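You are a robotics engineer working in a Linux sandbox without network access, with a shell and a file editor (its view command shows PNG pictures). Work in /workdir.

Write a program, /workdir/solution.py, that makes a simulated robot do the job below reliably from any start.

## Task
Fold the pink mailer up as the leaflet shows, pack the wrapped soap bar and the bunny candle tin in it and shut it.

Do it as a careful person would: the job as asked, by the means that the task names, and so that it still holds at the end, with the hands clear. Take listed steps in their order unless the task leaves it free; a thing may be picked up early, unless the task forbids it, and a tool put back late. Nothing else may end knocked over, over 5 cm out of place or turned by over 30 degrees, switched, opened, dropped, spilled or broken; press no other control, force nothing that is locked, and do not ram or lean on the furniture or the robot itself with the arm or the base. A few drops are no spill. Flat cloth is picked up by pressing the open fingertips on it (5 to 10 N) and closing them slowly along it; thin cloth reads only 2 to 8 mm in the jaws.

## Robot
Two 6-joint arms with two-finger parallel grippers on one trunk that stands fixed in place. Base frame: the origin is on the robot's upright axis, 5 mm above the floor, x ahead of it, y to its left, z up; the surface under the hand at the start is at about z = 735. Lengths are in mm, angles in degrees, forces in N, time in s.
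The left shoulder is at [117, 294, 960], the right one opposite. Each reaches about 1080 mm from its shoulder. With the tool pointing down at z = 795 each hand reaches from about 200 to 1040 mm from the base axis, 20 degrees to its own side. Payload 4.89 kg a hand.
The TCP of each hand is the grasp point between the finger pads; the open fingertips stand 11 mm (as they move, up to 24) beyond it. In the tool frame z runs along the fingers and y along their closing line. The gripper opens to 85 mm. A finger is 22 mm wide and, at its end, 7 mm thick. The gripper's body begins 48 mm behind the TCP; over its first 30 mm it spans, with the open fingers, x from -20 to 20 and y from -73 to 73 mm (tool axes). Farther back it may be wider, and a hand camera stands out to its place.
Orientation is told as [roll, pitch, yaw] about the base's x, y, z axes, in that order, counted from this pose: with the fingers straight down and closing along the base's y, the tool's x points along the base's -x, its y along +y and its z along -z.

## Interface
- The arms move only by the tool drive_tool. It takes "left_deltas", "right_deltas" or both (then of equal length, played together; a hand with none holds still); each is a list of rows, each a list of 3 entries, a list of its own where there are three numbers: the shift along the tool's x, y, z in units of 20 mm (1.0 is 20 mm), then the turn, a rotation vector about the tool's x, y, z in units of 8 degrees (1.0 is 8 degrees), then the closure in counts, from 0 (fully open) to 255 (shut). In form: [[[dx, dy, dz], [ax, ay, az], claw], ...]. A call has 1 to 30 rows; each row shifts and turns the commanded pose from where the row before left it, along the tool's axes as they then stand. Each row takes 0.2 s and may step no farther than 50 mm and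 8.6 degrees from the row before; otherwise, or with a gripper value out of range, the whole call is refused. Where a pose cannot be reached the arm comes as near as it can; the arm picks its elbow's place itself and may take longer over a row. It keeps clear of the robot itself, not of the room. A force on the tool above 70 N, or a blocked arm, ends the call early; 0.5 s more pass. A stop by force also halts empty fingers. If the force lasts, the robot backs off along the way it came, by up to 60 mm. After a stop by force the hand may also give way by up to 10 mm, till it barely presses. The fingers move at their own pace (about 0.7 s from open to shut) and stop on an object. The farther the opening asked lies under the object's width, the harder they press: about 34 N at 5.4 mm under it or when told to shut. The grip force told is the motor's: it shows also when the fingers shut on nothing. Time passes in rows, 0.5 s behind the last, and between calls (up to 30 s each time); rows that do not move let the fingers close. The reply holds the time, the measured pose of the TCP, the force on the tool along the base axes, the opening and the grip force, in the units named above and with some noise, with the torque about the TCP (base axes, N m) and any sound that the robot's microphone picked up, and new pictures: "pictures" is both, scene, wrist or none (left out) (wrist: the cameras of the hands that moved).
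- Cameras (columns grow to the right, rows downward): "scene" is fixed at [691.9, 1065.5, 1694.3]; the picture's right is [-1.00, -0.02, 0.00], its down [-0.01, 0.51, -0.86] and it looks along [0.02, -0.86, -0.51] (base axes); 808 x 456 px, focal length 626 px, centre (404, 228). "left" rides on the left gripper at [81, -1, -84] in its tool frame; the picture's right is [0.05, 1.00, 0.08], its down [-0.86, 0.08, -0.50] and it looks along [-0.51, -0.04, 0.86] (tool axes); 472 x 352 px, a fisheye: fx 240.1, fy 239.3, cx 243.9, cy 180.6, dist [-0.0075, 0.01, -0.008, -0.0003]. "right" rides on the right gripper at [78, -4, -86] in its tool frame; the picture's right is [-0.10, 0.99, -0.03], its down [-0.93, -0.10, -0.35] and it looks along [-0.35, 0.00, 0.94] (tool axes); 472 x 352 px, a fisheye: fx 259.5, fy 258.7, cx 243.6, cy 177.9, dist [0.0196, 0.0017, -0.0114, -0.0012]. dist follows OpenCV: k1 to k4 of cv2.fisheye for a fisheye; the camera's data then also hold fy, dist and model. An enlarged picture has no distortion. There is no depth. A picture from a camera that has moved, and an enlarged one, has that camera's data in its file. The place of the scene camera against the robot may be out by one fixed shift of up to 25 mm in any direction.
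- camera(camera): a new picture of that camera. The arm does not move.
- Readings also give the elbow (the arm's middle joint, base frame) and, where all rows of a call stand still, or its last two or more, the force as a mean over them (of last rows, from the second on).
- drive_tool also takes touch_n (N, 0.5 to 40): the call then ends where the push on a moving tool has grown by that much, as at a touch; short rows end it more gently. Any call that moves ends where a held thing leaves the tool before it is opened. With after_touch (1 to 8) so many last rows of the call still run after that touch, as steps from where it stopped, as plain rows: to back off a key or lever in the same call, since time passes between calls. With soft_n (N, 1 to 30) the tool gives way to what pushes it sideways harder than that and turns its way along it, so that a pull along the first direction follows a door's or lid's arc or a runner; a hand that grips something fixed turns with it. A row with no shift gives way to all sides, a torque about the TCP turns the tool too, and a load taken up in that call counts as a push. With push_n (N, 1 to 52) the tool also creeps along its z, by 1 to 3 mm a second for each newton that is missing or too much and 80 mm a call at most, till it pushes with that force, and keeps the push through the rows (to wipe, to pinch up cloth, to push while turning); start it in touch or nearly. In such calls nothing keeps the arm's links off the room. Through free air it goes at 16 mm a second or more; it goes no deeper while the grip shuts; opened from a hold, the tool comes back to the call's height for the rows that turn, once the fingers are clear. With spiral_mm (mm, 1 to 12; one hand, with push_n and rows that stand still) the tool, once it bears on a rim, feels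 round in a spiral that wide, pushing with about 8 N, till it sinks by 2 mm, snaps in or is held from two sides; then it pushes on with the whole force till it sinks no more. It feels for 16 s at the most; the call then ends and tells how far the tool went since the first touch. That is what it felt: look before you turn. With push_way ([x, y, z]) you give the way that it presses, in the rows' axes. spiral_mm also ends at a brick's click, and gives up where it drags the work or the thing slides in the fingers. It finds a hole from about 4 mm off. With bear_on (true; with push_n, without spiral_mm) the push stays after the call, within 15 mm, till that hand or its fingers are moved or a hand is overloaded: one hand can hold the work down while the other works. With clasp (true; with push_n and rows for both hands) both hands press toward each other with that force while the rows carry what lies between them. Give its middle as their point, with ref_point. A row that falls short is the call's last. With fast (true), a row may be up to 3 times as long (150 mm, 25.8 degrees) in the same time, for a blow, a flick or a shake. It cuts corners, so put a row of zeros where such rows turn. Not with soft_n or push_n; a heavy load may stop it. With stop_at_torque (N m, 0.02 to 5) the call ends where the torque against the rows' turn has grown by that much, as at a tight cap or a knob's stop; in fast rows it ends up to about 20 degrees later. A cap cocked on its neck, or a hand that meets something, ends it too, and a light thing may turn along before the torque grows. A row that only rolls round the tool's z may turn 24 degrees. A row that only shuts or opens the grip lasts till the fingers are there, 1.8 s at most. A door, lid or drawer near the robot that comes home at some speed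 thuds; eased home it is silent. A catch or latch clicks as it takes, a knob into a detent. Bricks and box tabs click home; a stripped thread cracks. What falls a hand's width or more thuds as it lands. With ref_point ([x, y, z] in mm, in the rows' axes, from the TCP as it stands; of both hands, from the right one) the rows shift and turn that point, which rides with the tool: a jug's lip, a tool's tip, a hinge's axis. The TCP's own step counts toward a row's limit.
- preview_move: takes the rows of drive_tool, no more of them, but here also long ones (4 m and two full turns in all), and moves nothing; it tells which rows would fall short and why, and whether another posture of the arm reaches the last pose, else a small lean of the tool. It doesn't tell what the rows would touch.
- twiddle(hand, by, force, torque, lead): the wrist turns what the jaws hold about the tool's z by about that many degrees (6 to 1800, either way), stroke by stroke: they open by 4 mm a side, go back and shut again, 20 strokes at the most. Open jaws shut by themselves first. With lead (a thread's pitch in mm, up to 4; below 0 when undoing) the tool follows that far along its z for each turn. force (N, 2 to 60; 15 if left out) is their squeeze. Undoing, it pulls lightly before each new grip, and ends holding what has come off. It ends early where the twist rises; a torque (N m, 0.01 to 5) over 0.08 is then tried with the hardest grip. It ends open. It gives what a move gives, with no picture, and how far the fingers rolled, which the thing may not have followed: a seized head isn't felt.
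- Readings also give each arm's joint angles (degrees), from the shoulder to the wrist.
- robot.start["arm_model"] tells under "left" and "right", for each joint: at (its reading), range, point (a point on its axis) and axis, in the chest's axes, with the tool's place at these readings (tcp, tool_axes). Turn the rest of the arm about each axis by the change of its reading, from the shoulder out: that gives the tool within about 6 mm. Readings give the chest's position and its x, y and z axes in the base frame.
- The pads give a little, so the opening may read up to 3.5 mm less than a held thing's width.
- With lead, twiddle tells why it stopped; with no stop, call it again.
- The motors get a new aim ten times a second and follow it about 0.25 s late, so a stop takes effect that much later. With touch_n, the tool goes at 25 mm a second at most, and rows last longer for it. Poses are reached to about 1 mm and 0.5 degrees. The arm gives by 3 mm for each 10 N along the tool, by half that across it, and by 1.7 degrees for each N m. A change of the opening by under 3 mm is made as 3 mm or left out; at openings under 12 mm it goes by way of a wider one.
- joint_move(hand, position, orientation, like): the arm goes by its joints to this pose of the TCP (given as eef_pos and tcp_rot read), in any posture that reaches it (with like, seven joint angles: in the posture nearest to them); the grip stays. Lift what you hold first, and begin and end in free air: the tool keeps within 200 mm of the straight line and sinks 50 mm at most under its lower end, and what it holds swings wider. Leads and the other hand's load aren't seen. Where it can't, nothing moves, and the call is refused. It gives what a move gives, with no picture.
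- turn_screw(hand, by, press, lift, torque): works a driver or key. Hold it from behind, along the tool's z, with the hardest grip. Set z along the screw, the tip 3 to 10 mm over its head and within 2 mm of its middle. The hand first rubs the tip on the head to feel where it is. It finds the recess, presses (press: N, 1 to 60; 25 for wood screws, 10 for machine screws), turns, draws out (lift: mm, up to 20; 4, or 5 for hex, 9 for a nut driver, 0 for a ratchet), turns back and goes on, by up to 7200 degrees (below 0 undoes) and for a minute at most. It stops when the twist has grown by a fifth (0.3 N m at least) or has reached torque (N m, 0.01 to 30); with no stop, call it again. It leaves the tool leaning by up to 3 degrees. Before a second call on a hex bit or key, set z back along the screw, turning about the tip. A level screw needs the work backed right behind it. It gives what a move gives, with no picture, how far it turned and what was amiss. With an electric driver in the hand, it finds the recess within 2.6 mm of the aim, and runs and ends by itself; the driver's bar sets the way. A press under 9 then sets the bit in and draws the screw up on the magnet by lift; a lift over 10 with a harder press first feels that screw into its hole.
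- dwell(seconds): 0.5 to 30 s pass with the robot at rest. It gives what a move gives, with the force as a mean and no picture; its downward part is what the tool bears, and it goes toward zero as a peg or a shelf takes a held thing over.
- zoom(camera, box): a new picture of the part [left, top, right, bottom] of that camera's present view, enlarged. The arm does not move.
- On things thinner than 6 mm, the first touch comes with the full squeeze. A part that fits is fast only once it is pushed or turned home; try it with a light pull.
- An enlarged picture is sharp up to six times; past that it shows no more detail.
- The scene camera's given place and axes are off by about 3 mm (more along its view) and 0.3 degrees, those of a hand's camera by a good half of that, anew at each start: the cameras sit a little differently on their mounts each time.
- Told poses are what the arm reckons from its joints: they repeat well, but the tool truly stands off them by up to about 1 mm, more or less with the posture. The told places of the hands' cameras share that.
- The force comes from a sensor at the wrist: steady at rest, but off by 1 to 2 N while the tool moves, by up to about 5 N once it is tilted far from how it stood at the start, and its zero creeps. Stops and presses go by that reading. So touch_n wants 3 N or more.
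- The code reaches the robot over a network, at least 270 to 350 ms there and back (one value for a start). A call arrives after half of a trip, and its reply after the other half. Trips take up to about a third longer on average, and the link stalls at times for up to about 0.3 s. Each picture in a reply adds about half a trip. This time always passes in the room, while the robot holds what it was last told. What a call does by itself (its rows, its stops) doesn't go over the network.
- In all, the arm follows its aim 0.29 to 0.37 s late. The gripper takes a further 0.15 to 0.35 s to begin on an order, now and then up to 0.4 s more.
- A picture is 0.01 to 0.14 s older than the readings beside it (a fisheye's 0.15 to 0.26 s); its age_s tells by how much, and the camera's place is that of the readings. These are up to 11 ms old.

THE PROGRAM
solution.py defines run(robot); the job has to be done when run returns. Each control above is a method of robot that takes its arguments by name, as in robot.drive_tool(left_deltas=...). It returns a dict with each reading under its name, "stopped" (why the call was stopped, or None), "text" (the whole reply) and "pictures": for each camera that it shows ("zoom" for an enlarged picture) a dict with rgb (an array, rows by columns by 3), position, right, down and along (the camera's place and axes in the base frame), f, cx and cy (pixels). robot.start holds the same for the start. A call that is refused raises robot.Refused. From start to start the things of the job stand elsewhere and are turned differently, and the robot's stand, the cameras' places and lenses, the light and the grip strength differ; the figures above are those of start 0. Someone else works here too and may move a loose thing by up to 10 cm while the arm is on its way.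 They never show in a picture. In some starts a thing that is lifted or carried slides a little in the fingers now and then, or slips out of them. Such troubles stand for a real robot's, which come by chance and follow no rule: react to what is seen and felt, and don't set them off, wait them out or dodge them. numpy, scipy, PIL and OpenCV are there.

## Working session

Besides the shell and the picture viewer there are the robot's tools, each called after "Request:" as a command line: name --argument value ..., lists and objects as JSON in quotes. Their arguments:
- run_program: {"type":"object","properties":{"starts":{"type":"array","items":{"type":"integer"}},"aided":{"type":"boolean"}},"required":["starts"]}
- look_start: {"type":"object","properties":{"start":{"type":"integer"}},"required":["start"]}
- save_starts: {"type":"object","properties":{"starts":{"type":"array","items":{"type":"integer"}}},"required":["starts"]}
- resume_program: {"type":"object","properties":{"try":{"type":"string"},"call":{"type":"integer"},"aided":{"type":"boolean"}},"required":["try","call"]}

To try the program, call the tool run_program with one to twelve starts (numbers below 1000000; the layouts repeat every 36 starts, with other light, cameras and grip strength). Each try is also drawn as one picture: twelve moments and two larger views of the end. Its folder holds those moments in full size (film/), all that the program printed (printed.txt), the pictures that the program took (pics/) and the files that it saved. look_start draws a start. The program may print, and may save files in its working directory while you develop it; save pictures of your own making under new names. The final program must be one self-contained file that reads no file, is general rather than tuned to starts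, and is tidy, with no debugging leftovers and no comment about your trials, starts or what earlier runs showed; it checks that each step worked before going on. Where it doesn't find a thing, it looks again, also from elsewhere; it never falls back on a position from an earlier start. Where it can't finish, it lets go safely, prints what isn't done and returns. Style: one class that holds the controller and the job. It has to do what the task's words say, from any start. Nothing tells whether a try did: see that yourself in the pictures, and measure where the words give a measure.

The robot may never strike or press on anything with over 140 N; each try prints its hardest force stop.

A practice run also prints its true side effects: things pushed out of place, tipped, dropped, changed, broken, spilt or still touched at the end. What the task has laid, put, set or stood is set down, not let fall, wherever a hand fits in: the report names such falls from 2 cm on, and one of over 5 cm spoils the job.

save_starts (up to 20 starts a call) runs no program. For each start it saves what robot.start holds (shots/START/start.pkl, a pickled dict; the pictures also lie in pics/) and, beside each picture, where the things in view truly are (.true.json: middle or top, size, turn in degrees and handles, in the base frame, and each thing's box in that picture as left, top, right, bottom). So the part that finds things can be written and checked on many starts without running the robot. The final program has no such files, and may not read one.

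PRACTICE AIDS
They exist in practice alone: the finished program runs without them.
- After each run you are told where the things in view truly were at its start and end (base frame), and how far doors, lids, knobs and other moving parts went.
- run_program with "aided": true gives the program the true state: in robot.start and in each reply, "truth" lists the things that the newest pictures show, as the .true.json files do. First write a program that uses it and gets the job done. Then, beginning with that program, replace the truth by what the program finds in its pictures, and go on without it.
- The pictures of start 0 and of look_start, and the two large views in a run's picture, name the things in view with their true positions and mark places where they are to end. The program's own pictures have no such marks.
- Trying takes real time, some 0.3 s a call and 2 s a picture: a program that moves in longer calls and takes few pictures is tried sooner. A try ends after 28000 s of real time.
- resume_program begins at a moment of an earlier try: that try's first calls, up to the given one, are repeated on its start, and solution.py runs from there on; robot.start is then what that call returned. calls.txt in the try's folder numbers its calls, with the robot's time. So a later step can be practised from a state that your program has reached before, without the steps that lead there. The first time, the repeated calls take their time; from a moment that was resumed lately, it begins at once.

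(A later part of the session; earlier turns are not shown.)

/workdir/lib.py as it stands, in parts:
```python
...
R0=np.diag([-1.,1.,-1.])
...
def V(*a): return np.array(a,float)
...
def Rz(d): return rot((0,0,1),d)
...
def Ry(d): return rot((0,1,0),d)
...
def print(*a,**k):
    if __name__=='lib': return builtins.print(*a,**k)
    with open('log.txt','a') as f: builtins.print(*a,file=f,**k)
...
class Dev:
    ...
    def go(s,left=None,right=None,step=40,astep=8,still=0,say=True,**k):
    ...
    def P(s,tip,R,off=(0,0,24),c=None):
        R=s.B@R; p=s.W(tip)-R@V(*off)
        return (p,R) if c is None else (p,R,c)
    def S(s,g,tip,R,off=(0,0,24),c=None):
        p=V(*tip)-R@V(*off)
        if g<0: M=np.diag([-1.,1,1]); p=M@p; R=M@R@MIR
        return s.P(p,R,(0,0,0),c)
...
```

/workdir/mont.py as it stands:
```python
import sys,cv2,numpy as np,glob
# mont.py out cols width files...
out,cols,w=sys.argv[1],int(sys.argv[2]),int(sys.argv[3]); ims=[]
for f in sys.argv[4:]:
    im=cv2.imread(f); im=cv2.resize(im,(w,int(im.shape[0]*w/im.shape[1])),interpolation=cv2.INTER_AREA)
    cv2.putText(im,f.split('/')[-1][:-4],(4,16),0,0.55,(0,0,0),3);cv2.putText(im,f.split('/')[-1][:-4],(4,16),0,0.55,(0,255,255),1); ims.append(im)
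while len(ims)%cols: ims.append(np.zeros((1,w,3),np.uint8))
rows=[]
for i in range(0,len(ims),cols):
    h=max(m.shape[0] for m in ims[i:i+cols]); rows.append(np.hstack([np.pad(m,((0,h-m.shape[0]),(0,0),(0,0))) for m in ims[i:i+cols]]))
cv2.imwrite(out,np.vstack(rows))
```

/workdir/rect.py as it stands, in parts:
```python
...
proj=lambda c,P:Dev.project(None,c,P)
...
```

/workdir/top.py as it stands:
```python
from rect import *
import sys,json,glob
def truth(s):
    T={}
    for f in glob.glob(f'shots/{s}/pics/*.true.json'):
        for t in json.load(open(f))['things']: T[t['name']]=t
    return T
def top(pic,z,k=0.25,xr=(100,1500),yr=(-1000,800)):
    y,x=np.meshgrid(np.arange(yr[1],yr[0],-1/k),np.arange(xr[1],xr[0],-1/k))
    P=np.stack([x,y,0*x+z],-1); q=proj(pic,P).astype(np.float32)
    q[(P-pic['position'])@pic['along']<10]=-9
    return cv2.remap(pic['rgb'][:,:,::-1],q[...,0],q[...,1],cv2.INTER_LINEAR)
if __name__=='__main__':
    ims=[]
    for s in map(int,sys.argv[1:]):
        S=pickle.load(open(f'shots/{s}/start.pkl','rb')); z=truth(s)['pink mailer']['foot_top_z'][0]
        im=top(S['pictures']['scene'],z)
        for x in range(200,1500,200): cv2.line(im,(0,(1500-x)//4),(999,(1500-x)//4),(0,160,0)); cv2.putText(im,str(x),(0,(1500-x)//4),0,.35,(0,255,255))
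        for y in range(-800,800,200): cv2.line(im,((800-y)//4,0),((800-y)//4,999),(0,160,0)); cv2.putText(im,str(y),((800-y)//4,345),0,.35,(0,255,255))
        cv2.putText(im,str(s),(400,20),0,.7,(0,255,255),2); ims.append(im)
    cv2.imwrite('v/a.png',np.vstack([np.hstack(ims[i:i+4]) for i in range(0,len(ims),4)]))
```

View /workdir/v/a.png

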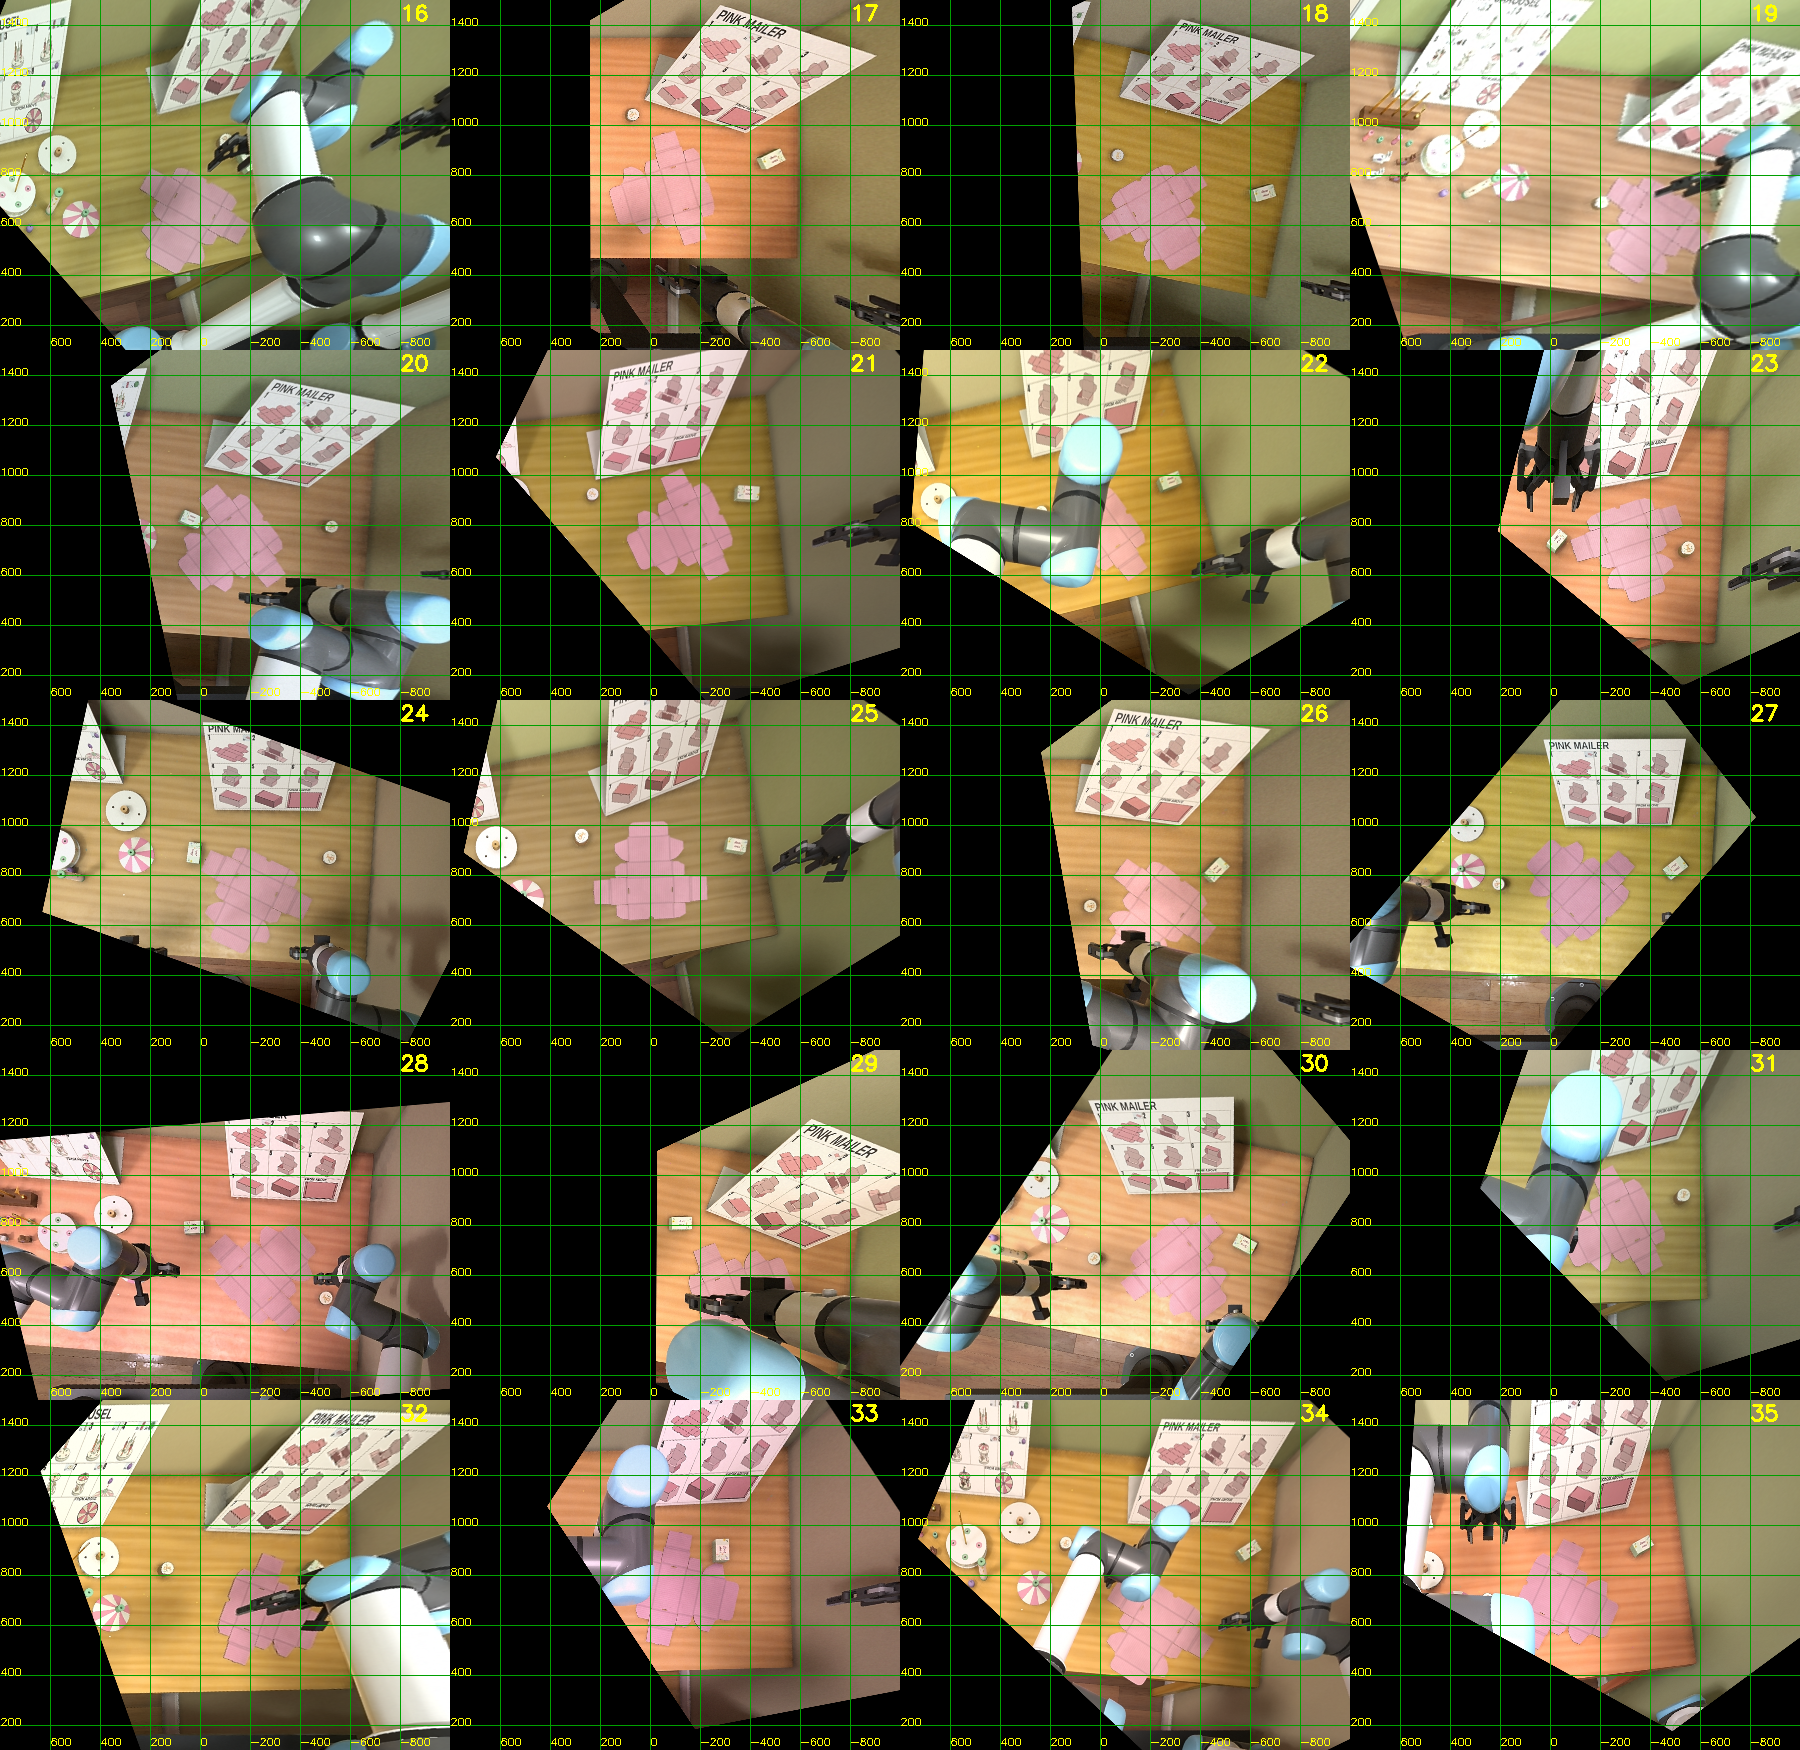

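Request:
save_starts --starts '[40,76,112,148,37,73,109,46,82,118,67,103,55,91,59,95,36,72,65,101]'

```text
shots/40: start.pkl, pics/000_scene.true.json, pics/000_right.true.json, pics/000_left.true.json
shots/76: start.pkl, pics/000_scene.true.json, pics/000_right.true.json, pics/000_left.true.json
shots/112: start.pkl, pics/000_scene.true.json, pics/000_right.true.json, pics/000_left.true.json
shots/148: start.pkl, pics/000_scene.true.json, pics/000_right.true.json, pics/000_left.true.json
shots/37: start.pkl, pics/000_scene.true.json, pics/000_right.true.json, pics/000_left.true.json
shots/73: start.pkl, pics/000_scene.true.json, pics/000_right.true.json, pics/000_left.true.json
shots/109: start.pkl, pics/000_scene.true.json, pics/000_right.true.json, pics/000_left.true.json
shots/46: start.pkl, pics/000_scene.true.json, pics/000_right.true.json, pics/000_left.true.json
shots/82: start.pkl, pics/000_scene.true.json, pics/000_right.true.json, pics/000_left.true.json
shots/118: start.pkl, pics/000_scene.true.json, pics/000_right.true.json, pics/000_left.true.json
shots/67: start.pkl, pics/000_scene.true.json, pics/000_right.true.json, pics/000_left.true.json
shots/103: start.pkl, pics/000_scene.true.json, pics/000_right.true.json, pics/000_left.true.json
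shots/55: start.pkl, pics/000_scene.true.json, pics/000_right.true.json, pics/000_left.true.json
shots/91: start.pkl, pics/000_scene.true.json, pics/000_right.true.json, pics/000_left.true.json
shots/59: start.pkl, pics/000_scene.true.json, pics/000_right.true.json, pics/000_left.true.json
shots/95: start.pkl, pics/000_scene.true.json, pics/000_right.true.json, pics/000_left.true.json
shots/36: start.pkl, pics/000_scene.true.json, pics/000_right.true.json, pics/000_left.true.json
shots/72: start.pkl, pics/000_scene.true.json, pics/000_right.true.json, pics/000_left.true.json
shots/65: start.pkl, pics/000_scene.true.json, pics/000_right.true.json, pics/000_left.true.json
shots/101: start.pkl, pics/000_scene.true.json, pics/000_right.true.json, pics/000_left.true.json
```

```bash
cd /workdir && cat > t.py <<'E'
from top import *
import os
for s in sorted(map(int,os.listdir('shots')),key=lambda s:(s%36,s)):
    T=truth(s); S=pickle.load(open(f'shots/{s}/start.pkl','rb'))
    f=lambda n:(' '.join('%d'%v for v in T[n]['centre'][:2])+' y%d t%d'%(T[n]['yaw'],T[n]['tilt'])+' '+'x'.join('%d'%v for v in T[n]['size'])) if n in T else '-'
    print(s%36,s,'|',f('pink mailer'),'|',f('wrapped soap bar'),'|',f('bunny candle tin'),'|',*np.int0(S['left_eef_pos']) if 0 else [int(v) for v in S['left_eef_pos']],*[int(v) for v in S['right_eef_pos']],int(S['right_tcp_rot'][2]))
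E
python3 t.py
```

```text
0 0 | 690 -296 y119 t0 186x103x3 | 683 -604 y40 t0 85x53x20 | 845 -77 y120 t0 49x49x19 | 580 508 973 530 -491 1018 0
0 36 | 690 -296 y119 t0 186x103x3 | 682 -604 y40 t0 85x53x20 | 845 -78 y120 t0 49x49x19 | 558 -48 1051 536 -567 1009 0
0 72 | 690 -296 y119 t0 186x103x3 | 683 -604 y40 t0 85x53x20 | 845 -77 y120 t0 49x49x19 | 603 53 1033 423 -533 1009 0
1 1 | 829 301 y153 t0 186x103x3 | 982 -15 y142 t0 78x49x20 | 762 530 y-171 t0 48x48x17 | 533 532 1043 330 -440 1024 0
1 37 | 829 301 y153 t0 186x103x3 | 982 -15 y142 t0 78x49x20 | 762 530 y-171 t0 48x48x17 | 583 467 995 325 -442 1038 0
1 73 | 829 301 y153 t0 186x103x3 | 982 -15 y142 t0 78x49x20 | 762 530 y-171 t0 48x48x17 | 488 478 1008 319 -445 1056 0
1 109 | 829 301 y153 t0 186x103x3 | 982 -15 y142 t0 78x49x20 | 762 530 y-171 t0 48x48x17 | 558 503 1081 330 -440 1033 0
2 2 | 640 -140 y109 t0 186x103x3 | 744 88 y68 t0 81x50x21 | 709 -437 y-135 t0 55x55x19 | 555 74 1040 450 -385 973 0
3 3 | 719 -62 y-94 t0 186x103x3 | 952 -210 y88 t0 80x50x22 | 868 325 y-80 t0 49x49x18 | 609 212 1062 632 -297 1060 0
4 4 | 591 77 y-81 t0 186x103x3 | 876 -35 y-132 t0 76x48x22 | 723 304 y104 t0 53x53x18 | 577 284 1035 536 -162 1031 0
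4 40 | 591 77 y-81 t0 186x103x3 | 876 -35 y-132 t0 76x48x22 | 723 304 y104 t0 53x53x18 | 680 332 971 553 -87 971 0
4 76 | 591 77 y-81 t0 186x103x3 | 876 -34 y-132 t0 76x48x22 | 723 304 y104 t0 53x53x18 | 549 363 1063 623 -208 996 0
4 112 | 591 77 y-81 t0 186x103x3 | 876 -35 y-132 t0 76x48x22 | 723 304 y104 t0 53x53x18 | 529 283 986 666 -196 1044 0
4 148 | 591 77 y-81 t0 186x103x3 | 876 -35 y-132 t0 76x48x22 | 723 304 y104 t0 53x53x18 | 622 429 1070 622 -165 1038 0
5 5 | 613 -254 y-18 t0 186x103x3 | 658 157 y62 t0 78x49x22 | 596 -501 y-140 t0 56x56x17 | 622 96 996 403 -389 1047 0
6 6 | 611 -351 y-37 t0 186x103x3 | 779 8 y62 t0 79x49x21 | 527 -532 y-59 t0 56x56x19 | 560 6 1018 353 -435 1076 0
7 7 | 807 -132 y-179 t0 186x103x3 | 817 -552 y111 t0 80x50x20 | 796 68 y131 t0 49x49x17 | 546 125 1069 611 -435 1027 0
8 8 | 691 -68 y-45 t0 186x103x3 | 870 -388 y-72 t0 86x54x21 | 856 205 y110 t0 51x51x18 | 562 226 994 554 -372 1071 0
9 9 | 738 -14 y-67 t0 186x103x3 | 981 -129 y159 t0 85x53x20 | 646 287 y-103 t0 50x50x19 | 688 237 1035 577 -224 1039 0
10 10 | 671 -469 y63 t0 186x103x3 | 712 -106 y107 t0 74x46x20 | 809 -690 y-17 t0 51x51x18 | 559 -35 984 342 -532 1073 0
10 46 | 671 -468 y63 t0 186x103x3 | 712 -105 y107 t0 74x46x20 | 809 -690 y-17 t0 51x51x18 | 560 -18 1000 452 -630 1074 0
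10 82 | 671 -468 y63 t0 186x103x3 | 712 -105 y107 t0 74x46x20 | 809 -690 y-17 t0 51x51x18 | 467 -80 1052 410 -494 1070 0
10 118 | 671 -468 y63 t0 186x103x3 | 712 -105 y107 t0 74x46x20 | 809 -690 y-17 t0 51x51x18 | 465 -90 1064 437 -666 992 0
11 11 | 705 -100 y100 t0 186x103x3 | 952 -275 y2 t0 84x52x22 | 913 -36 y113 t0 52x52x19 | 679 180 999 520 -335 997 0
12 12 | 721 -72 y-155 t0 186x103x3 | 572 195 y110 t0 75x47x20 | 955 -301 y164 t0 50x50x17 | 603 133 1005 515 -322 1023 0
13 13 | 628 -134 y165 t0 186x103x3 | 855 -447 y109 t0 76x48x20 | 868 148 y-85 t0 54x54x19 | 650 77 984 634 -400 989 0
14 14 | 798 41 y157 t0 186x103x3 | 725 -272 y-95 t0 78x49x22 | 786 203 y128 t0 51x51x19 | 552 306 1041 499 -255 1028 0
15 15 | 595 21 y49 t0 186x103x3 | 799 -287 y10 t0 85x53x23 | 625 276 y62 t0 49x49x17 | 605 298 976 502 -249 1009 0
16 16 | 671 16 y60 t0 186x103x3 | 844 -187 y-156 t0 83x52x20 | 920 -96 y105 t0 53x53x17 | 601 151 1010 664 -344 1010 0
17 17 | 752 -99 y16 t0 186x103x3 | 865 -448 y116 t0 82x52x20 | 1039 91 y-164 t0 49x49x19 | 552 93 998 480 -363 1013 0
18 18 | 699 -204 y120 t0 186x103x3 | 740 -633 y106 t0 81x51x20 | 890 -57 y-103 t0 49x49x17 | 567 550 990 471 -509 1019 0
19 19 | 640 -447 y58 t0 186x103x3 | 705 -681 y6 t0 85x53x23 | 691 -198 y23 t0 49x49x17 | 560 -16 1056 442 -604 1051 0
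19 55 | 640 -447 y58 t0 186x103x3 | 705 -681 y6 t0 85x53x23 | 691 -198 y23 t0 49x49x17 | 560 -9 1019 451 -465 1019 0
19 91 | 640 -447 y58 t0 186x103x3 | 705 -681 y6 t0 85x53x23 | 691 -198 y23 t0 49x49x17 | 560 -9 1079 406 -616 1003 0
20 20 | 762 -168 y37 t0 186x103x3 | 827 42 y-113 t0 77x48x20 | 796 -508 y170 t0 49x49x17 | 558 51 1066 614 -500 1027 0
21 21 | 803 -181 y26 t0 186x103x3 | 921 -378 y-93 t0 85x53x20 | 913 230 y149 t0 48x48x17 | 423 557 1099 592 -324 1090 0
22 22 | 782 -11 y36 t0 186x103x3 | 958 -259 y111 t0 79x49x22 | 837 240 y170 t0 48x48x19 | 592 196 1002 523 -200 1011 0
23 23 | 769 -299 y108 t0 186x103x3 | 731 -16 y140 t0 75x47x23 | 698 -532 y-82 t0 55x55x18 | 559 41 1067 389 -403 1060 0
23 59 | 769 -299 y108 t0 186x103x3 | 731 -16 y140 t0 75x47x23 | 698 -532 y-82 t0 55x55x18 | 559 43 1054 565 -465 1065 0
23 95 | 769 -299 y108 t0 186x103x3 | 731 -16 y140 t0 75x47x23 | 698 -532 y-82 t0 55x55x18 | 593 23 999 467 -406 1044 0
24 24 | 767 -218 y64 t0 186x103x3 | 892 27 y173 t0 80x50x20 | 874 -503 y-32 t0 54x54x19 | 549 109 1019 549 -378 993 0
25 25 | 727 15 y-88 t0 186x103x3 | 894 -317 y80 t0 76x48x19 | 934 290 y-136 t0 56x56x19 | 392 616 1069 629 -257 1040 0
26 26 | 681 -260 y52 t0 186x103x3 | 807 -452 y-44 t0 87x54x19 | 665 42 y-8 t0 51x51x18 | 553 87 1012 438 -348 1070 0
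27 27 | 702 -160 y-44 t0 186x103x3 | 824 -506 y-52 t0 86x54x20 | 757 185 y-170 t0 48x48x19 | 632 115 1046 614 -490 995 0
28 28 | 571 -227 y-137 t0 186x103x3 | 788 13 y-87 t0 78x49x22 | 508 -506 y-41 t0 54x54x17 | 559 41 1035 542 -480 983 0
29 29 | 504 -307 y-158 t0 186x103x3 | 804 -122 y91 t0 79x49x22 | 394 -602 y154 t0 52x52x19 | 560 0 1055 425 -439 1016 0
29 65 | 504 -307 y-158 t0 186x103x3 | 804 -122 y91 t0 79x49x22 | 394 -602 y154 t0 52x52x19 | 560 -1 1027 148 -663 1011 0
29 101 | 504 -307 y-158 t0 186x103x3 | 804 -122 y91 t0 79x49x22 | 394 -602 y154 t0 52x52x19 | 560 -14 1088 457 -596 1031 0
30 30 | 688 -288 y128 t0 186x103x3 | 738 -579 y-118 t0 84x53x20 | 682 16 y39 t0 51x51x19 | 559 -34 979 448 -528 1038 0
31 31 | 825 -307 y26 t0 186x103x3 | 754 50 y-47 t0 80x50x21 | 914 -518 y69 t0 52x52x19 | 552 93 1026 589 -482 1084 0
31 67 | 825 -307 y26 t0 186x103x3 | 754 50 y-47 t0 80x50x21 | 914 -518 y69 t0 52x52x19 | 645 37 1010 635 -472 1007 0
31 103 | 825 -307 y26 t0 186x103x3 | 754 50 y-47 t0 80x50x21 | 914 -518 y69 t0 52x52x19 | 559 35 1056 477 -390 1083 0
32 32 | 664 -231 y159 t0 186x103x3 | 806 -467 y-133 t0 85x53x21 | 820 131 y175 t0 51x51x18 | 546 122 1005 586 -416 1057 0
33 33 | 746 -65 y168 t0 186x103x3 | 891 -262 y2 t0 84x52x22 | 929 200 y-148 t0 50x50x19 | 706 273 994 611 -373 1026 0
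34 34 | 607 -237 y58 t0 186x103x3 | 875 -582 y123 t0 80x50x21 | 904 144 y-115 t0 48x48x19 | 621 11 1007 492 -356 989 0
35 35 | 720 4 y156 t0 186x103x3 | 906 -356 y119 t0 74x46x21 | 690 260 y75 t0 50x50x17 | 686 264 1008 292 -532 1033 0
```

```bash
cd /workdir && python3 mont.py v/a.png 4 472 shots/{0,4,19,28,5,33}/pics/000_{left,right}.png; python3 - <<'E'
import pickle,numpy as np,os
from lib import *
A=[]
for s in os.listdir('shots'):
    S=pickle.load(open(f'shots/{s}/start.pkl','rb'))
    for h in H:
        p=np.array(S[h+'_eef_pos']); R=Rot.from_euler('xyz',S[h+'_tcp_rot'],degrees=True).as_matrix()@R0; c=S['pictures'][h]
        a=R.T@c['along']
        A.append([*(R.T@(c['position']-p)),np.degrees(np.arctan2(-a[0],a[2])),np.degrees(a[1]),np.degrees((R.T@c['right'])[0]),c['f']])
A=np.array(A); print(A.min(0),A.mean(0),A.max(0)); print({k:v for k,v in c.items() if k!='rgb'}); print(S.keys())
E
```

```text
[ 71.7  -6.8 -87.4  20.5  -4.1  -6.9 227.6] [ 77.4   0.  -83.7  25.5  -0.   -0.1 250. ] [ 84.1   7.4 -79.9  30.6   4.    6.2 271.1]
{'position': array([ 414.3, -356.2, 1071.5]), 'right': array([-0.1,  1. , -0. ]), 'down': array([0.9, 0.1, 0.5]), 'along': array([ 0.5,  0. , -0.9]), 'f': 267.7, 'cx': 240.5, 'cy': 169.7, 'fy': 266.9, 'dist': array([-0.,  0., -0., -0.]), 'model': 'fisheye', 'age_s': 0.2}
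dict_keys(['stopped', 'text', 'time', 'left_eef_pos', 'left_tcp_rot', 'left_contact_force', 'left_wrist_torque', 'left_opening', 'left_gripper_force', 'left_joint angles', 'left_elbow', 'right_eef_pos', 'right_tcp_rot', 'right_contact_force', 'right_wrist_torque', 'right_opening', 'right_gripper_force', 'right_joint angles', 'right_elbow', 'chest position', 'chest axes', 'pictures', 'arm_model'])
```

View /workdir/v/a.png

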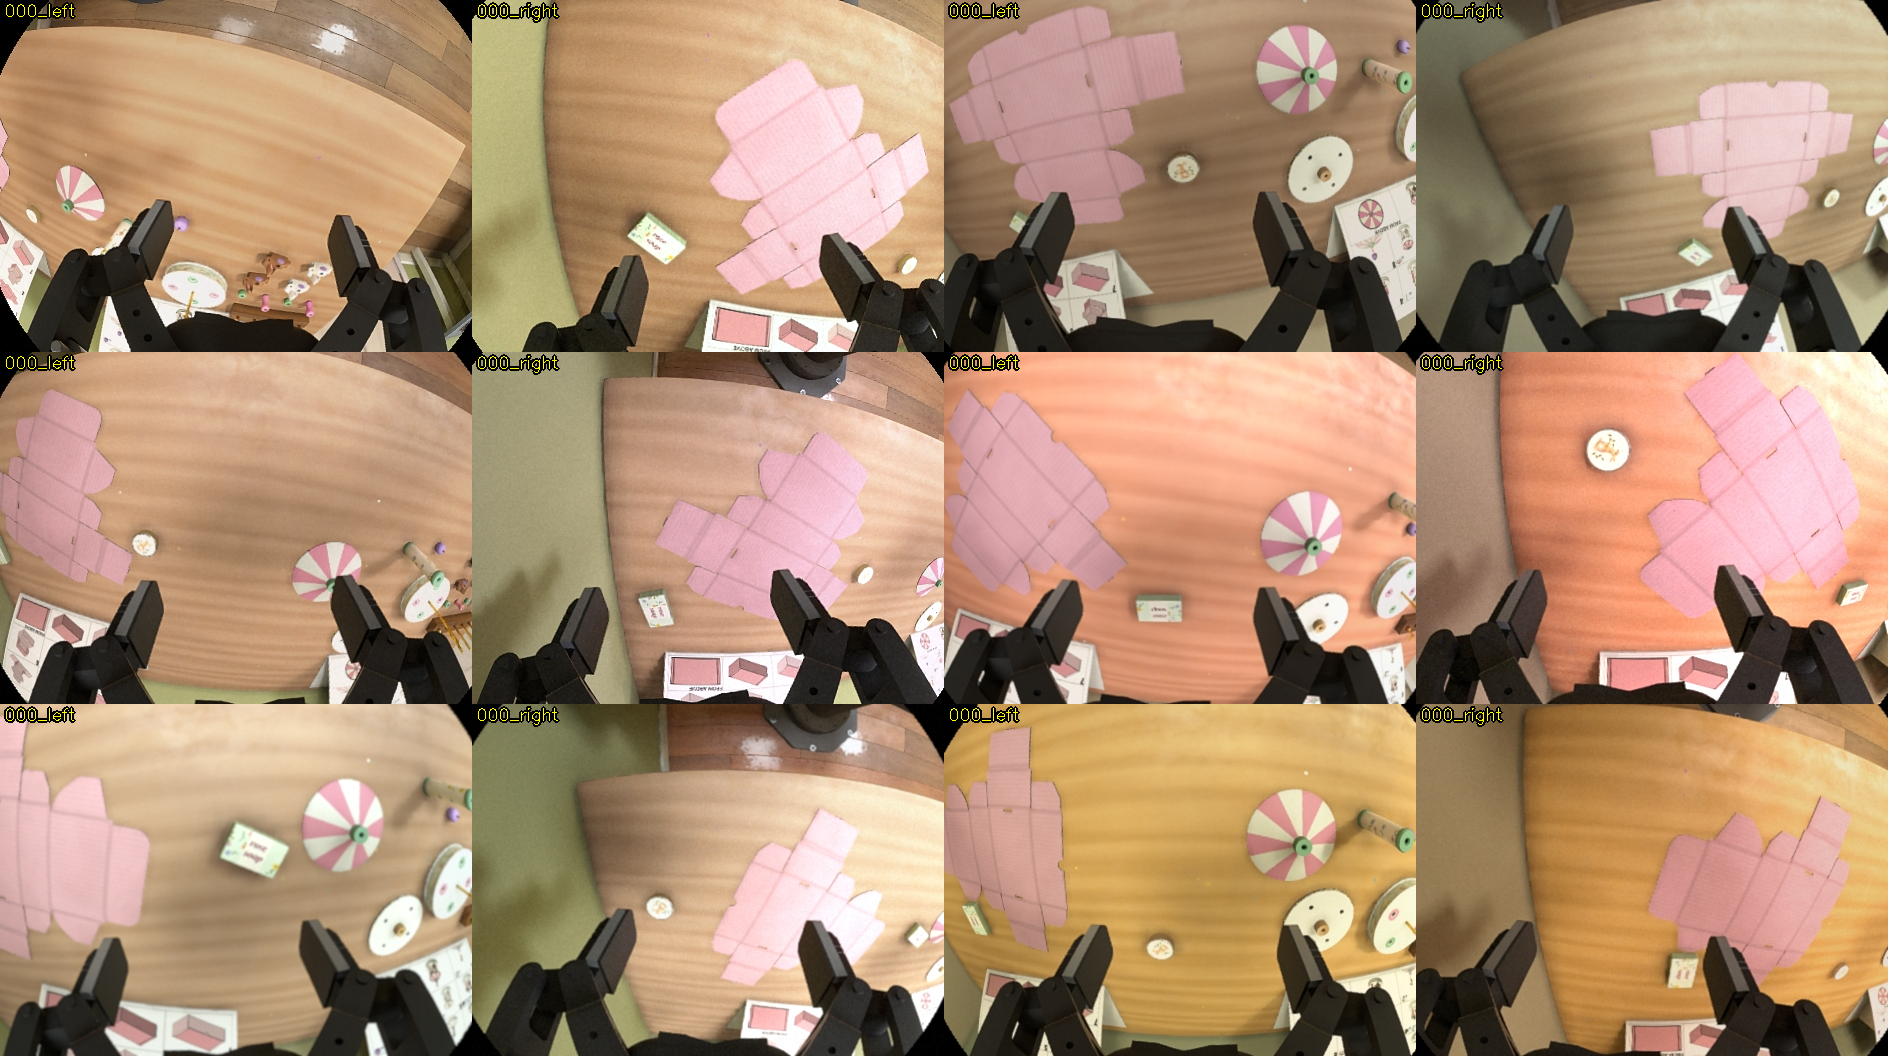

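```bash
cd /workdir && cat > t.py <<'E'
from top import *
import os
im=np.full((900,1400,3),255,np.uint8)
rng=np.random.default_rng(0)
def pt(c): return int(250+c[1]*900),int(750-c[0]*900)
for v in np.arange(-.2,1.3,.1):
    cv2.line(im,pt((-1,v)),pt((2,v)),(220,220,220)); cv2.line(im,pt((v,-1)),pt((v,2)),(220,220,220)); cv2.putText(im,'%.1f'%v,pt((-.15,v)),0,.4,(0,0,0)); cv2.putText(im,'%.1f'%v,pt((v,-.27)),0,.4,(0,0,0))
for s in sorted(map(int,os.listdir('shots'))):
    T=truth(s); S=pickle.load(open(f'shots/{s}/start.pkl','rb')); m=T['pink mailer']
    for h in H:
        pic=S['pictures'][h]; I=np.log(cv2.GaussianBlur(pic['rgb'].astype(np.float32),(0,0),1)+4); C=np.dstack([I[...,0]-I[...,1],I[...,1]-I[...,2]])
        def med(t,P):
            q=proj(pic,V(*t['centre'][:2],t['foot_top_z'][1])+P@Rz(t['yaw']).T).round().astype(int); q=q[(q[:,0]>=0)&(q[:,0]<472)&(q[:,1]>=0)&(q[:,1]<200)]
            return np.median(C[q[:,1],q[:,0]],0) if len(q)>50 else None
        U=rng.uniform(-1,1,(200,3))
        a=med(m,U*V(80,150,0)+V(0,60,0)); b=med(m,np.c_[np.sign(U[:,0])*170,150+U[:,1]*50,0*U[:,0]])
        if a is not None and b is not None: cv2.line(im,pt(a),pt(b),(200,200,200))
        for c,col in ((a,(255,0,255)),(b,(0,100,200)),(med(T['wrapped soap bar'],U*V(35,22,0)),(0,160,0)),(med(T['bunny candle tin'],U*V(16,16,0)),(0,0,0))):
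            if c is not None: cv2.circle(im,pt(c),3,col,-1)
cv2.imwrite('v/a.png',im)
E
python3 t.py; ls runs/030*/ runs/030*/pics runs/024*/pics | head -80
```

```text
runs/024_start4/pics:
065_scene.json
065_scene.png
066_scene.json
066_scene.png
073_scene.json
073_scene.png
086_scene.json
086_scene.png
093_scene.json
093_scene.png
101_scene.json
101_scene.png
102_scene.json
102_scene.png
103_zoom.json
103_zoom.png
117_zoom.json
117_zoom.png

runs/030_start4/:
calls.txt
end.pkl
end.png
film
film.png
log.txt
mark23.pkl
mark43.pkl
mark65.pkl
packed.pkl
packed.png
pics
printed.txt
solution.py
tent.pkl
tent.png
wings.pkl
wings.png

runs/030_start4/pics:
153_zoom.json
153_zoom.png
154_scene.json
154_scene.png
179_scene.json
179_scene.png
200_scene.json
200_scene.png
201_zoom.json
201_zoom.png
222_zoom.json
222_zoom.png
237_zoom.json
237_zoom.png
249_zoom.json
249_zoom.png
```

View /workdir/v/a.png

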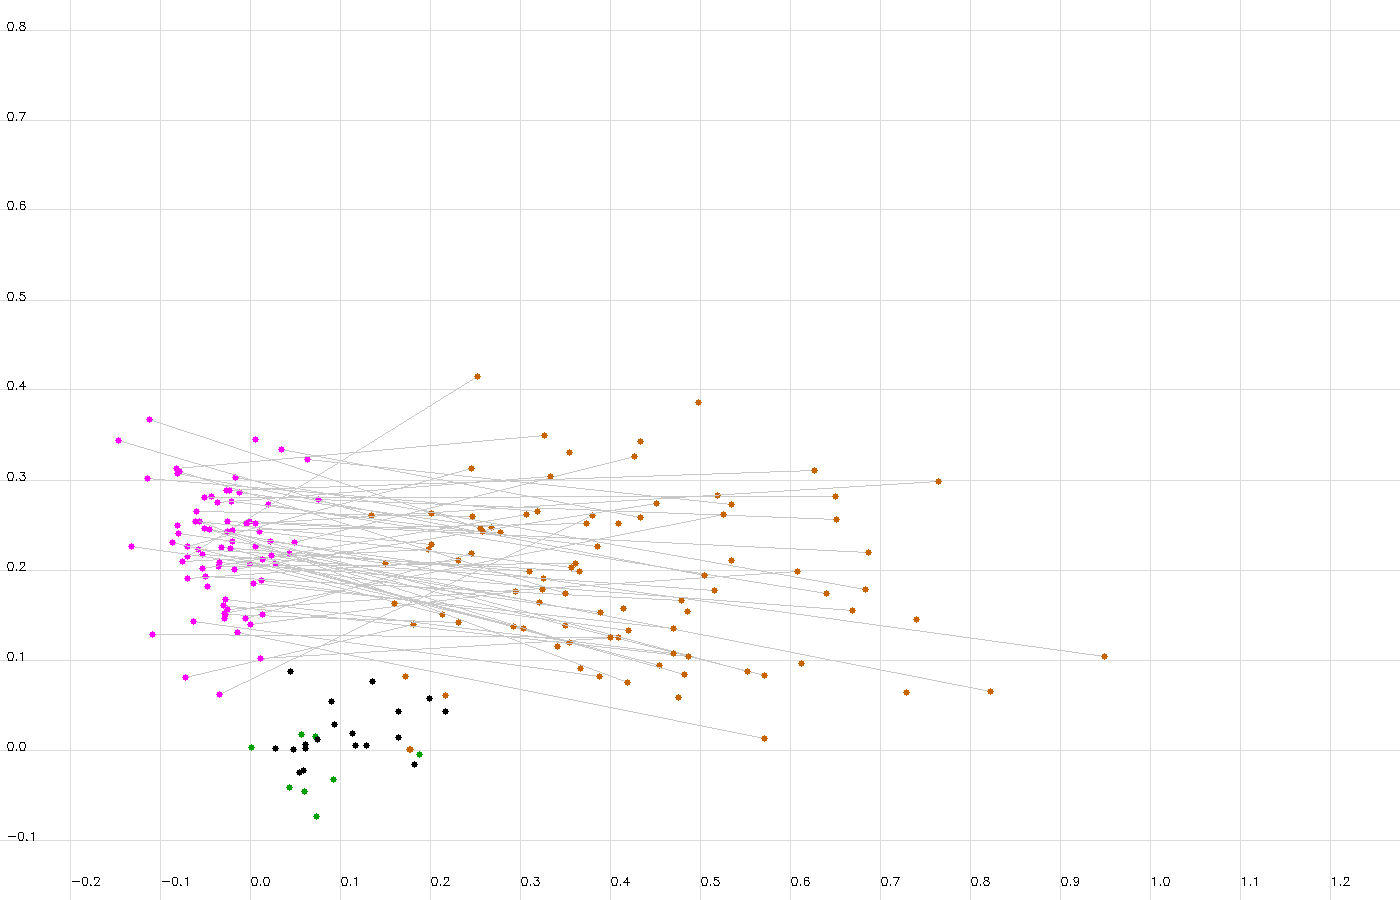

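```bash
cd /workdir && cat > e16.py <<'E'
def run(robot):
    d=Dev(robot); P=[robot.start['pictures'][h] for h in H]
    for t,x in ((14,450),(-16,560)):
        R=Ry(t)@R0
        r=d.go(left=(V(x,220,1170),R),right=(V(x,-220,1170),R),pictures='wrist',say=0,still=1)
        P+=[r['pictures'][h] for h in H]
    pickle.dump((P,d.truth),open('survey.pkl','wb'))
E
./mk e16.py
```

```text
dry ok 3.9000000000000004
```

Request:
run_program --starts '[1,4,5,6,10,13,17,19,22,28,29,31]' --aided true

```text
start 1: the program ran to its end; ended at 6 s after 2 calls; force stops 0; side effects: none; picture: runs/033_start1/film.png
truly, at the start (base frame, mm): pink mailer middle [829.0, 301.0, 743.0], turned 153.0 degrees; wrapped soap bar middle [982.0, -15.0, 751.0], turned 142.0 degrees; pink mailer inside top [827.0, 297.0, 744.0], turned 153.0 degrees; bunny candle tin middle [762.0, 530.0, 750.0], turned -171.0 degrees; striped carousel roof middle [591.0, 614.0, 765.0], turned -115.0 degrees; pink mailer right inner wall middle [656.0, 389.0, 743.0], turned to -0.0 degrees (shut 90.0, open 0.0); flowered carousel column middle [460.0, 779.0, 792.0], turned -110.0 degrees; pink mailer right wall top middle [686.0, 373.0, 743.0], turned to -0.0 degrees (shut 90.0, open 0.0); pink mailer right outer wall middle [718.0, 358.0, 743.0], turned to -0.0 degrees (shut 90.0, open 0.0); pink mailer right front ear middle [766.0, 425.0, 743.0], turned to -0.0 degrees (shut 90.0, open 0.0); carousel ceiling plate middle [685.0, 783.0, 752.0], turned -32.0 degrees; pink mailer right back ear middle [692.0, 279.0, 743.0], turned to 0.0 degrees (shut 90.0, open 0.0)
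truly, at the end (base frame, mm): pink mailer middle [829.0, 301.0, 743.0], turned 153.0 degrees; wrapped soap bar middle [982.0, -15.0, 751.0], turned 142.0 degrees; pink mailer inside top [827.0, 297.0, 744.0], turned 153.0 degrees; bunny candle tin middle [762.0, 530.0, 750.0], turned -171.0 degrees; pink mailer right lid wing middle [661.0, 202.0, 743.0], turned to 0.0 degrees (shut 90.0, open 0.0)
truly, parts that move: pink mailer right inner wall turns from 90 (shut) to 0 (open) degrees: -0 at the start, -0 to -0 on the way, -0 at the end; pink mailer right wall top turns from 90 (shut) to 0 (open) degrees: -0 at the start, -0 to -0 on the way, -0 at the end; pink mailer right outer wall turns from 90 (shut) to 0 (open) degrees: -0 at the start, -0 to -0 on the way, -0 at the end; pink mailer right front ear turns from 90 (shut) to 0 (open) degrees: -0 at the start, -0 to -0 on the way, -0 at the end; pink mailer right back ear turns from 90 (shut) to 0 (open) degrees: 0 at the start, 0 to 0 on the way, 0 at the end; pink mailer right lid wing turns from 90 (shut) to 0 (open) degrees: 0 at the start, 0 to 0 on the way, 0 at the end

start 4: the program ran to its end; ended at 5 s after 2 calls; force stops 0; side effects: none; picture: runs/033_start4/film.png
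truly, at the start (base frame, mm): pink mailer middle [591.0, 77.0, 732.0], turned -81.0 degrees; wrapped soap bar middle [876.0, -35.0, 742.0], turned -132.0 degrees; pink mailer inside top [595.0, 78.0, 734.0], turned -81.0 degrees; bunny candle tin middle [723.0, 304.0, 740.0], turned 104.0 degrees; pink mailer left inner wall middle [560.0, 268.0, 732.0], turned to -0.0 degrees (shut 90.0, open 0.0); pink mailer left wall top middle [565.0, 235.0, 732.0], turned to -0.0 degrees (shut 90.0, open 0.0); pink mailer left outer wall middle [571.0, 200.0, 732.0], turned to -0.0 degrees (shut 90.0, open 0.0); pink mailer right inner wall middle [622.0, -114.0, 732.0], turned to -0.0 degrees (shut 90.0, open 0.0); pink mailer right wall top middle [616.0, -81.0, 732.0], turned to -0.0 degrees (shut 90.0, open 0.0); pink mailer right front ear middle [528.0, -47.0, 732.0], turned to -0.0 degrees (shut 90.0, open 0.0); pink mailer left back ear middle [653.0, 201.0, 732.0], turned to 0.0 degrees (shut 90.0, open 0.0); pink mailer right outer wall middle [611.0, -46.0, 732.0], turned to -0.0 degrees (shut 90.0, open 0.0); pink mailer left front ear middle [492.0, 175.0, 732.0], turned to -0.0 degrees (shut 90.0, open 0.0); pink mailer left lid wing middle [736.0, 207.0, 732.0], turned to 0.0 degrees (shut 90.0, open 0.0); striped carousel roof middle [556.0, 483.0, 753.0], turned -97.0 degrees; pink mailer right back ear middle [689.0, -21.0, 732.0], turned to 0.0 degrees (shut 90.0, open 0.0)
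truly, at the end (base frame, mm): pink mailer middle [591.0, 77.0, 732.0], turned -81.0 degrees; wrapped soap bar middle [876.0, -35.0, 742.0], turned -132.0 degrees; pink mailer inside top [595.0, 78.0, 734.0], turned -81.0 degrees; bunny candle tin middle [723.0, 304.0, 740.0], turned 104.0 degrees; pink mailer left wall top middle [565.0, 235.0, 732.0], turned to -0.0 degrees (shut 90.0, open 0.0); pink mailer left outer wall middle [571.0, 200.0, 732.0], turned to -0.0 degrees (shut 90.0, open 0.0); pink mailer left inner wall middle [560.0, 268.0, 732.0], turned to -0.0 degrees (shut 90.0, open 0.0); pink mailer left front ear middle [492.0, 175.0, 732.0], turned to -0.0 degrees (shut 90.0, open 0.0); pink mailer left back ear middle [653.0, 201.0, 732.0], turned to 0.0 degrees (shut 90.0, open 0.0)
truly, parts that move: pink mailer left inner wall turns from 90 (shut) to 0 (open) degrees: -0 at the start, -0 to -0 on the way, -0 at the end; pink mailer left wall top turns from 90 (shut) to 0 (open) degrees: -0 at the start, -0 to -0 on the way, -0 at the end; pink mailer left outer wall turns from 90 (shut) to 0 (open) degrees: -0 at the start, -0 to -0 on the way, -0 at the end; pink mailer right inner wall turns from 90 (shut) to 0 (open) degrees: -0 at the start, -0 to -0 on the way, -0 at the end; pink mailer right wall top turns from 90 (shut) to 0 (open) degrees: -0 at the start, -0 to -0 on the way, -0 at the end; pink mailer right front ear turns from 90 (shut) to 0 (open) degrees: -0 at the start, -0 to -0 on the way, -0 at the end; pink mailer left back ear turns from 90 (shut) to 0 (open) degrees: 0 at the start, 0 to 0 on the way, 0 at the end; pink mailer right outer wall turns from 90 (shut) to 0 (open) degrees: -0 at the start, -0 to -0 on the way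, -0 at the end

start 5: the program ran to its end; ended at 6 s after 2 calls; force stops 0; side effects: none; picture: runs/033_start5/film.png
truly, at the start (base frame, mm): pink mailer middle [613.0, -254.0, 746.0], turned -18.0 degrees; wrapped soap bar middle [658.0, 157.0, 756.0], turned 62.0 degrees; pink mailer inside top [614.0, -250.0, 748.0], turned -18.0 degrees; bunny candle tin middle [596.0, -501.0, 753.0], turned -140.0 degrees; pink mailer tuck flap middle [688.0, -24.0, 746.0], turned to -0.0 degrees (shut 90.0, open 0.0); pink mailer left lid wing middle [564.0, -65.0, 746.0], turned to 0.0 degrees (shut 90.0, open 0.0); striped carousel roof middle [634.0, 297.0, 768.0], turned -76.0 degrees; pink mailer lid middle [664.0, -98.0, 746.0], turned to -0.0 degrees (shut 90.0, open 0.0); pink mailer left front ear middle [480.0, -297.0, 746.0], turned to -0.0 degrees (shut 90.0, open 0.0); pink mailer left back ear middle [531.0, -142.0, 746.0], turned to 0.0 degrees (shut 90.0, open 0.0); pink mailer front wall middle [587.0, -333.0, 746.0], turned to 0.0 degrees (shut 90.0, open 0.0); pink mailer left wall top middle [461.0, -204.0, 746.0], turned to -0.0 degrees (shut 90.0, open 0.0); pink mailer left outer wall middle [494.0, -215.0, 746.0], turned to -0.0 degrees (shut 90.0, open 0.0); pink mailer left inner wall middle [429.0, -194.0, 746.0], turned to -0.0 degrees (shut 90.0, open 0.0); pink mailer right lid wing middle [764.0, -131.0, 746.0], turned to 0.0 degrees (shut 90.0, open 0.0); pink mailer back wall middle [639.0, -175.0, 746.0], turned to -0.0 degrees (shut 90.0, open 0.0)
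truly, at the end (base frame, mm): pink mailer middle [613.0, -254.0, 746.0], turned -18.0 degrees; wrapped soap bar middle [658.0, 157.0, 756.0], turned 62.0 degrees; pink mailer inside top [614.0, -250.0, 748.0], turned -18.0 degrees; bunny candle tin middle [596.0, -501.0, 753.0], turned -140.0 degrees; striped carousel roof middle [634.0, 297.0, 768.0], turned -76.0 degrees; pink mailer left outer wall middle [494.0, -215.0, 746.0], turned to -0.0 degrees (shut 90.0, open 0.0); pink mailer left back ear middle [531.0, -142.0, 746.0], turned to 0.0 degrees (shut 90.0, open 0.0); pink mailer back wall middle [639.0, -175.0, 746.0], turned to -0.0 degrees (shut 90.0, open 0.0); pink mailer left wall top middle [461.0, -204.0, 746.0], turned to -0.0 degrees (shut 90.0, open 0.0); pink mailer left front ear middle [480.0, -297.0, 746.0], turned to -0.0 degrees (shut 90.0, open 0.0); pink mailer front wall middle [587.0, -333.0, 746.0], turned to 0.0 degrees (shut 90.0, open 0.0); pink mailer left inner wall middle [429.0, -194.0, 746.0], turned to -0.0 degrees (shut 90.0, open 0.0); flowered carousel column middle [562.0, 470.0, 798.0], turned -35.0 degrees
truly, parts that move: pink mailer tuck flap turns from 90 (shut) to 0 (open) degrees: -0 at the start, -0 to -0 on the way, -0 at the end; pink mailer left lid wing turns from 90 (shut) to 0 (open) degrees: 0 at the start, 0 to 0 on the way, 0 at the end; pink mailer lid turns from 90 (shut) to 0 (open) degrees: -0 at the start, -0 to -0 on the way, -0 at the end; pink mailer left front ear turns from 90 (shut) to 0 (open) degrees: -0 at the start, -0 to -0 on the way, -0 at the end; pink mailer left back ear turns from 90 (shut) to 0 (open) degrees: 0 at the start, 0 to 0 on the way, 0 at the end; pink mailer front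 wall turns from 90 (shut) to 0 (open) degrees: 0 at the start, 0 to 0 on the way, 0 at the end; pink mailer left wall top turns from 90 (shut) to 0 (open) degrees: -0 at the start, -0 to -0 on the way, -0 at the end; pink mailer left outer wall turns from 90 (shut) to 0 (open) degrees: -0 at the start, -0 to -0 on the way, -0 at the end

start 6: the program ran to its end; ended at 5 s after 2 calls; force stops 0; side effects: none; picture: runs/033_start6/film.png
truly, at the start (base frame, mm): pink mailer middle [611.0, -351.0, 736.0], turned -37.0 degrees; wrapped soap bar middle [779.0, 8.0, 745.0], turned 62.0 degrees; pink mailer inside top [613.0, -347.0, 737.0], turned -37.0 degrees; bunny candle tin middle [527.0, -532.0, 744.0], turned -59.0 degrees; pink mailer left lid wing middle [626.0, -156.0, 736.0], turned to 0.0 degrees (shut 90.0, open 0.0); pink mailer left back ear middle [570.0, -218.0, 736.0], turned to 0.0 degrees (shut 90.0, open 0.0); pink mailer left front ear middle [472.0, -348.0, 736.0], turned to -0.0 degrees (shut 90.0, open 0.0); pink mailer tuck flap middle [757.0, -157.0, 736.0], turned to -0.0 degrees (shut 90.0, open 0.0); pink mailer left inner wall middle [456.0, -234.0, 736.0], turned to -0.0 degrees (shut 90.0, open 0.0); pink mailer lid middle [710.0, -219.0, 736.0], turned to -0.0 degrees (shut 90.0, open 0.0); pink mailer left wall top middle [484.0, -254.0, 736.0], turned to -0.0 degrees (shut 90.0, open 0.0); pink mailer front wall middle [561.0, -417.0, 736.0], turned to 0.0 degrees (shut 90.0, open 0.0); pink mailer left outer wall middle [511.0, -275.0, 736.0], turned to -0.0 degrees (shut 90.0, open 0.0); striped carousel roof middle [679.0, 293.0, 760.0], turned -154.0 degrees; pink mailer back wall middle [661.0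, -284.0, 736.0], turned to -0.0 degrees (shut 90.0, open 0.0); flowered carousel column middle [584.0, 392.0, 793.0], turned -54.0 degrees
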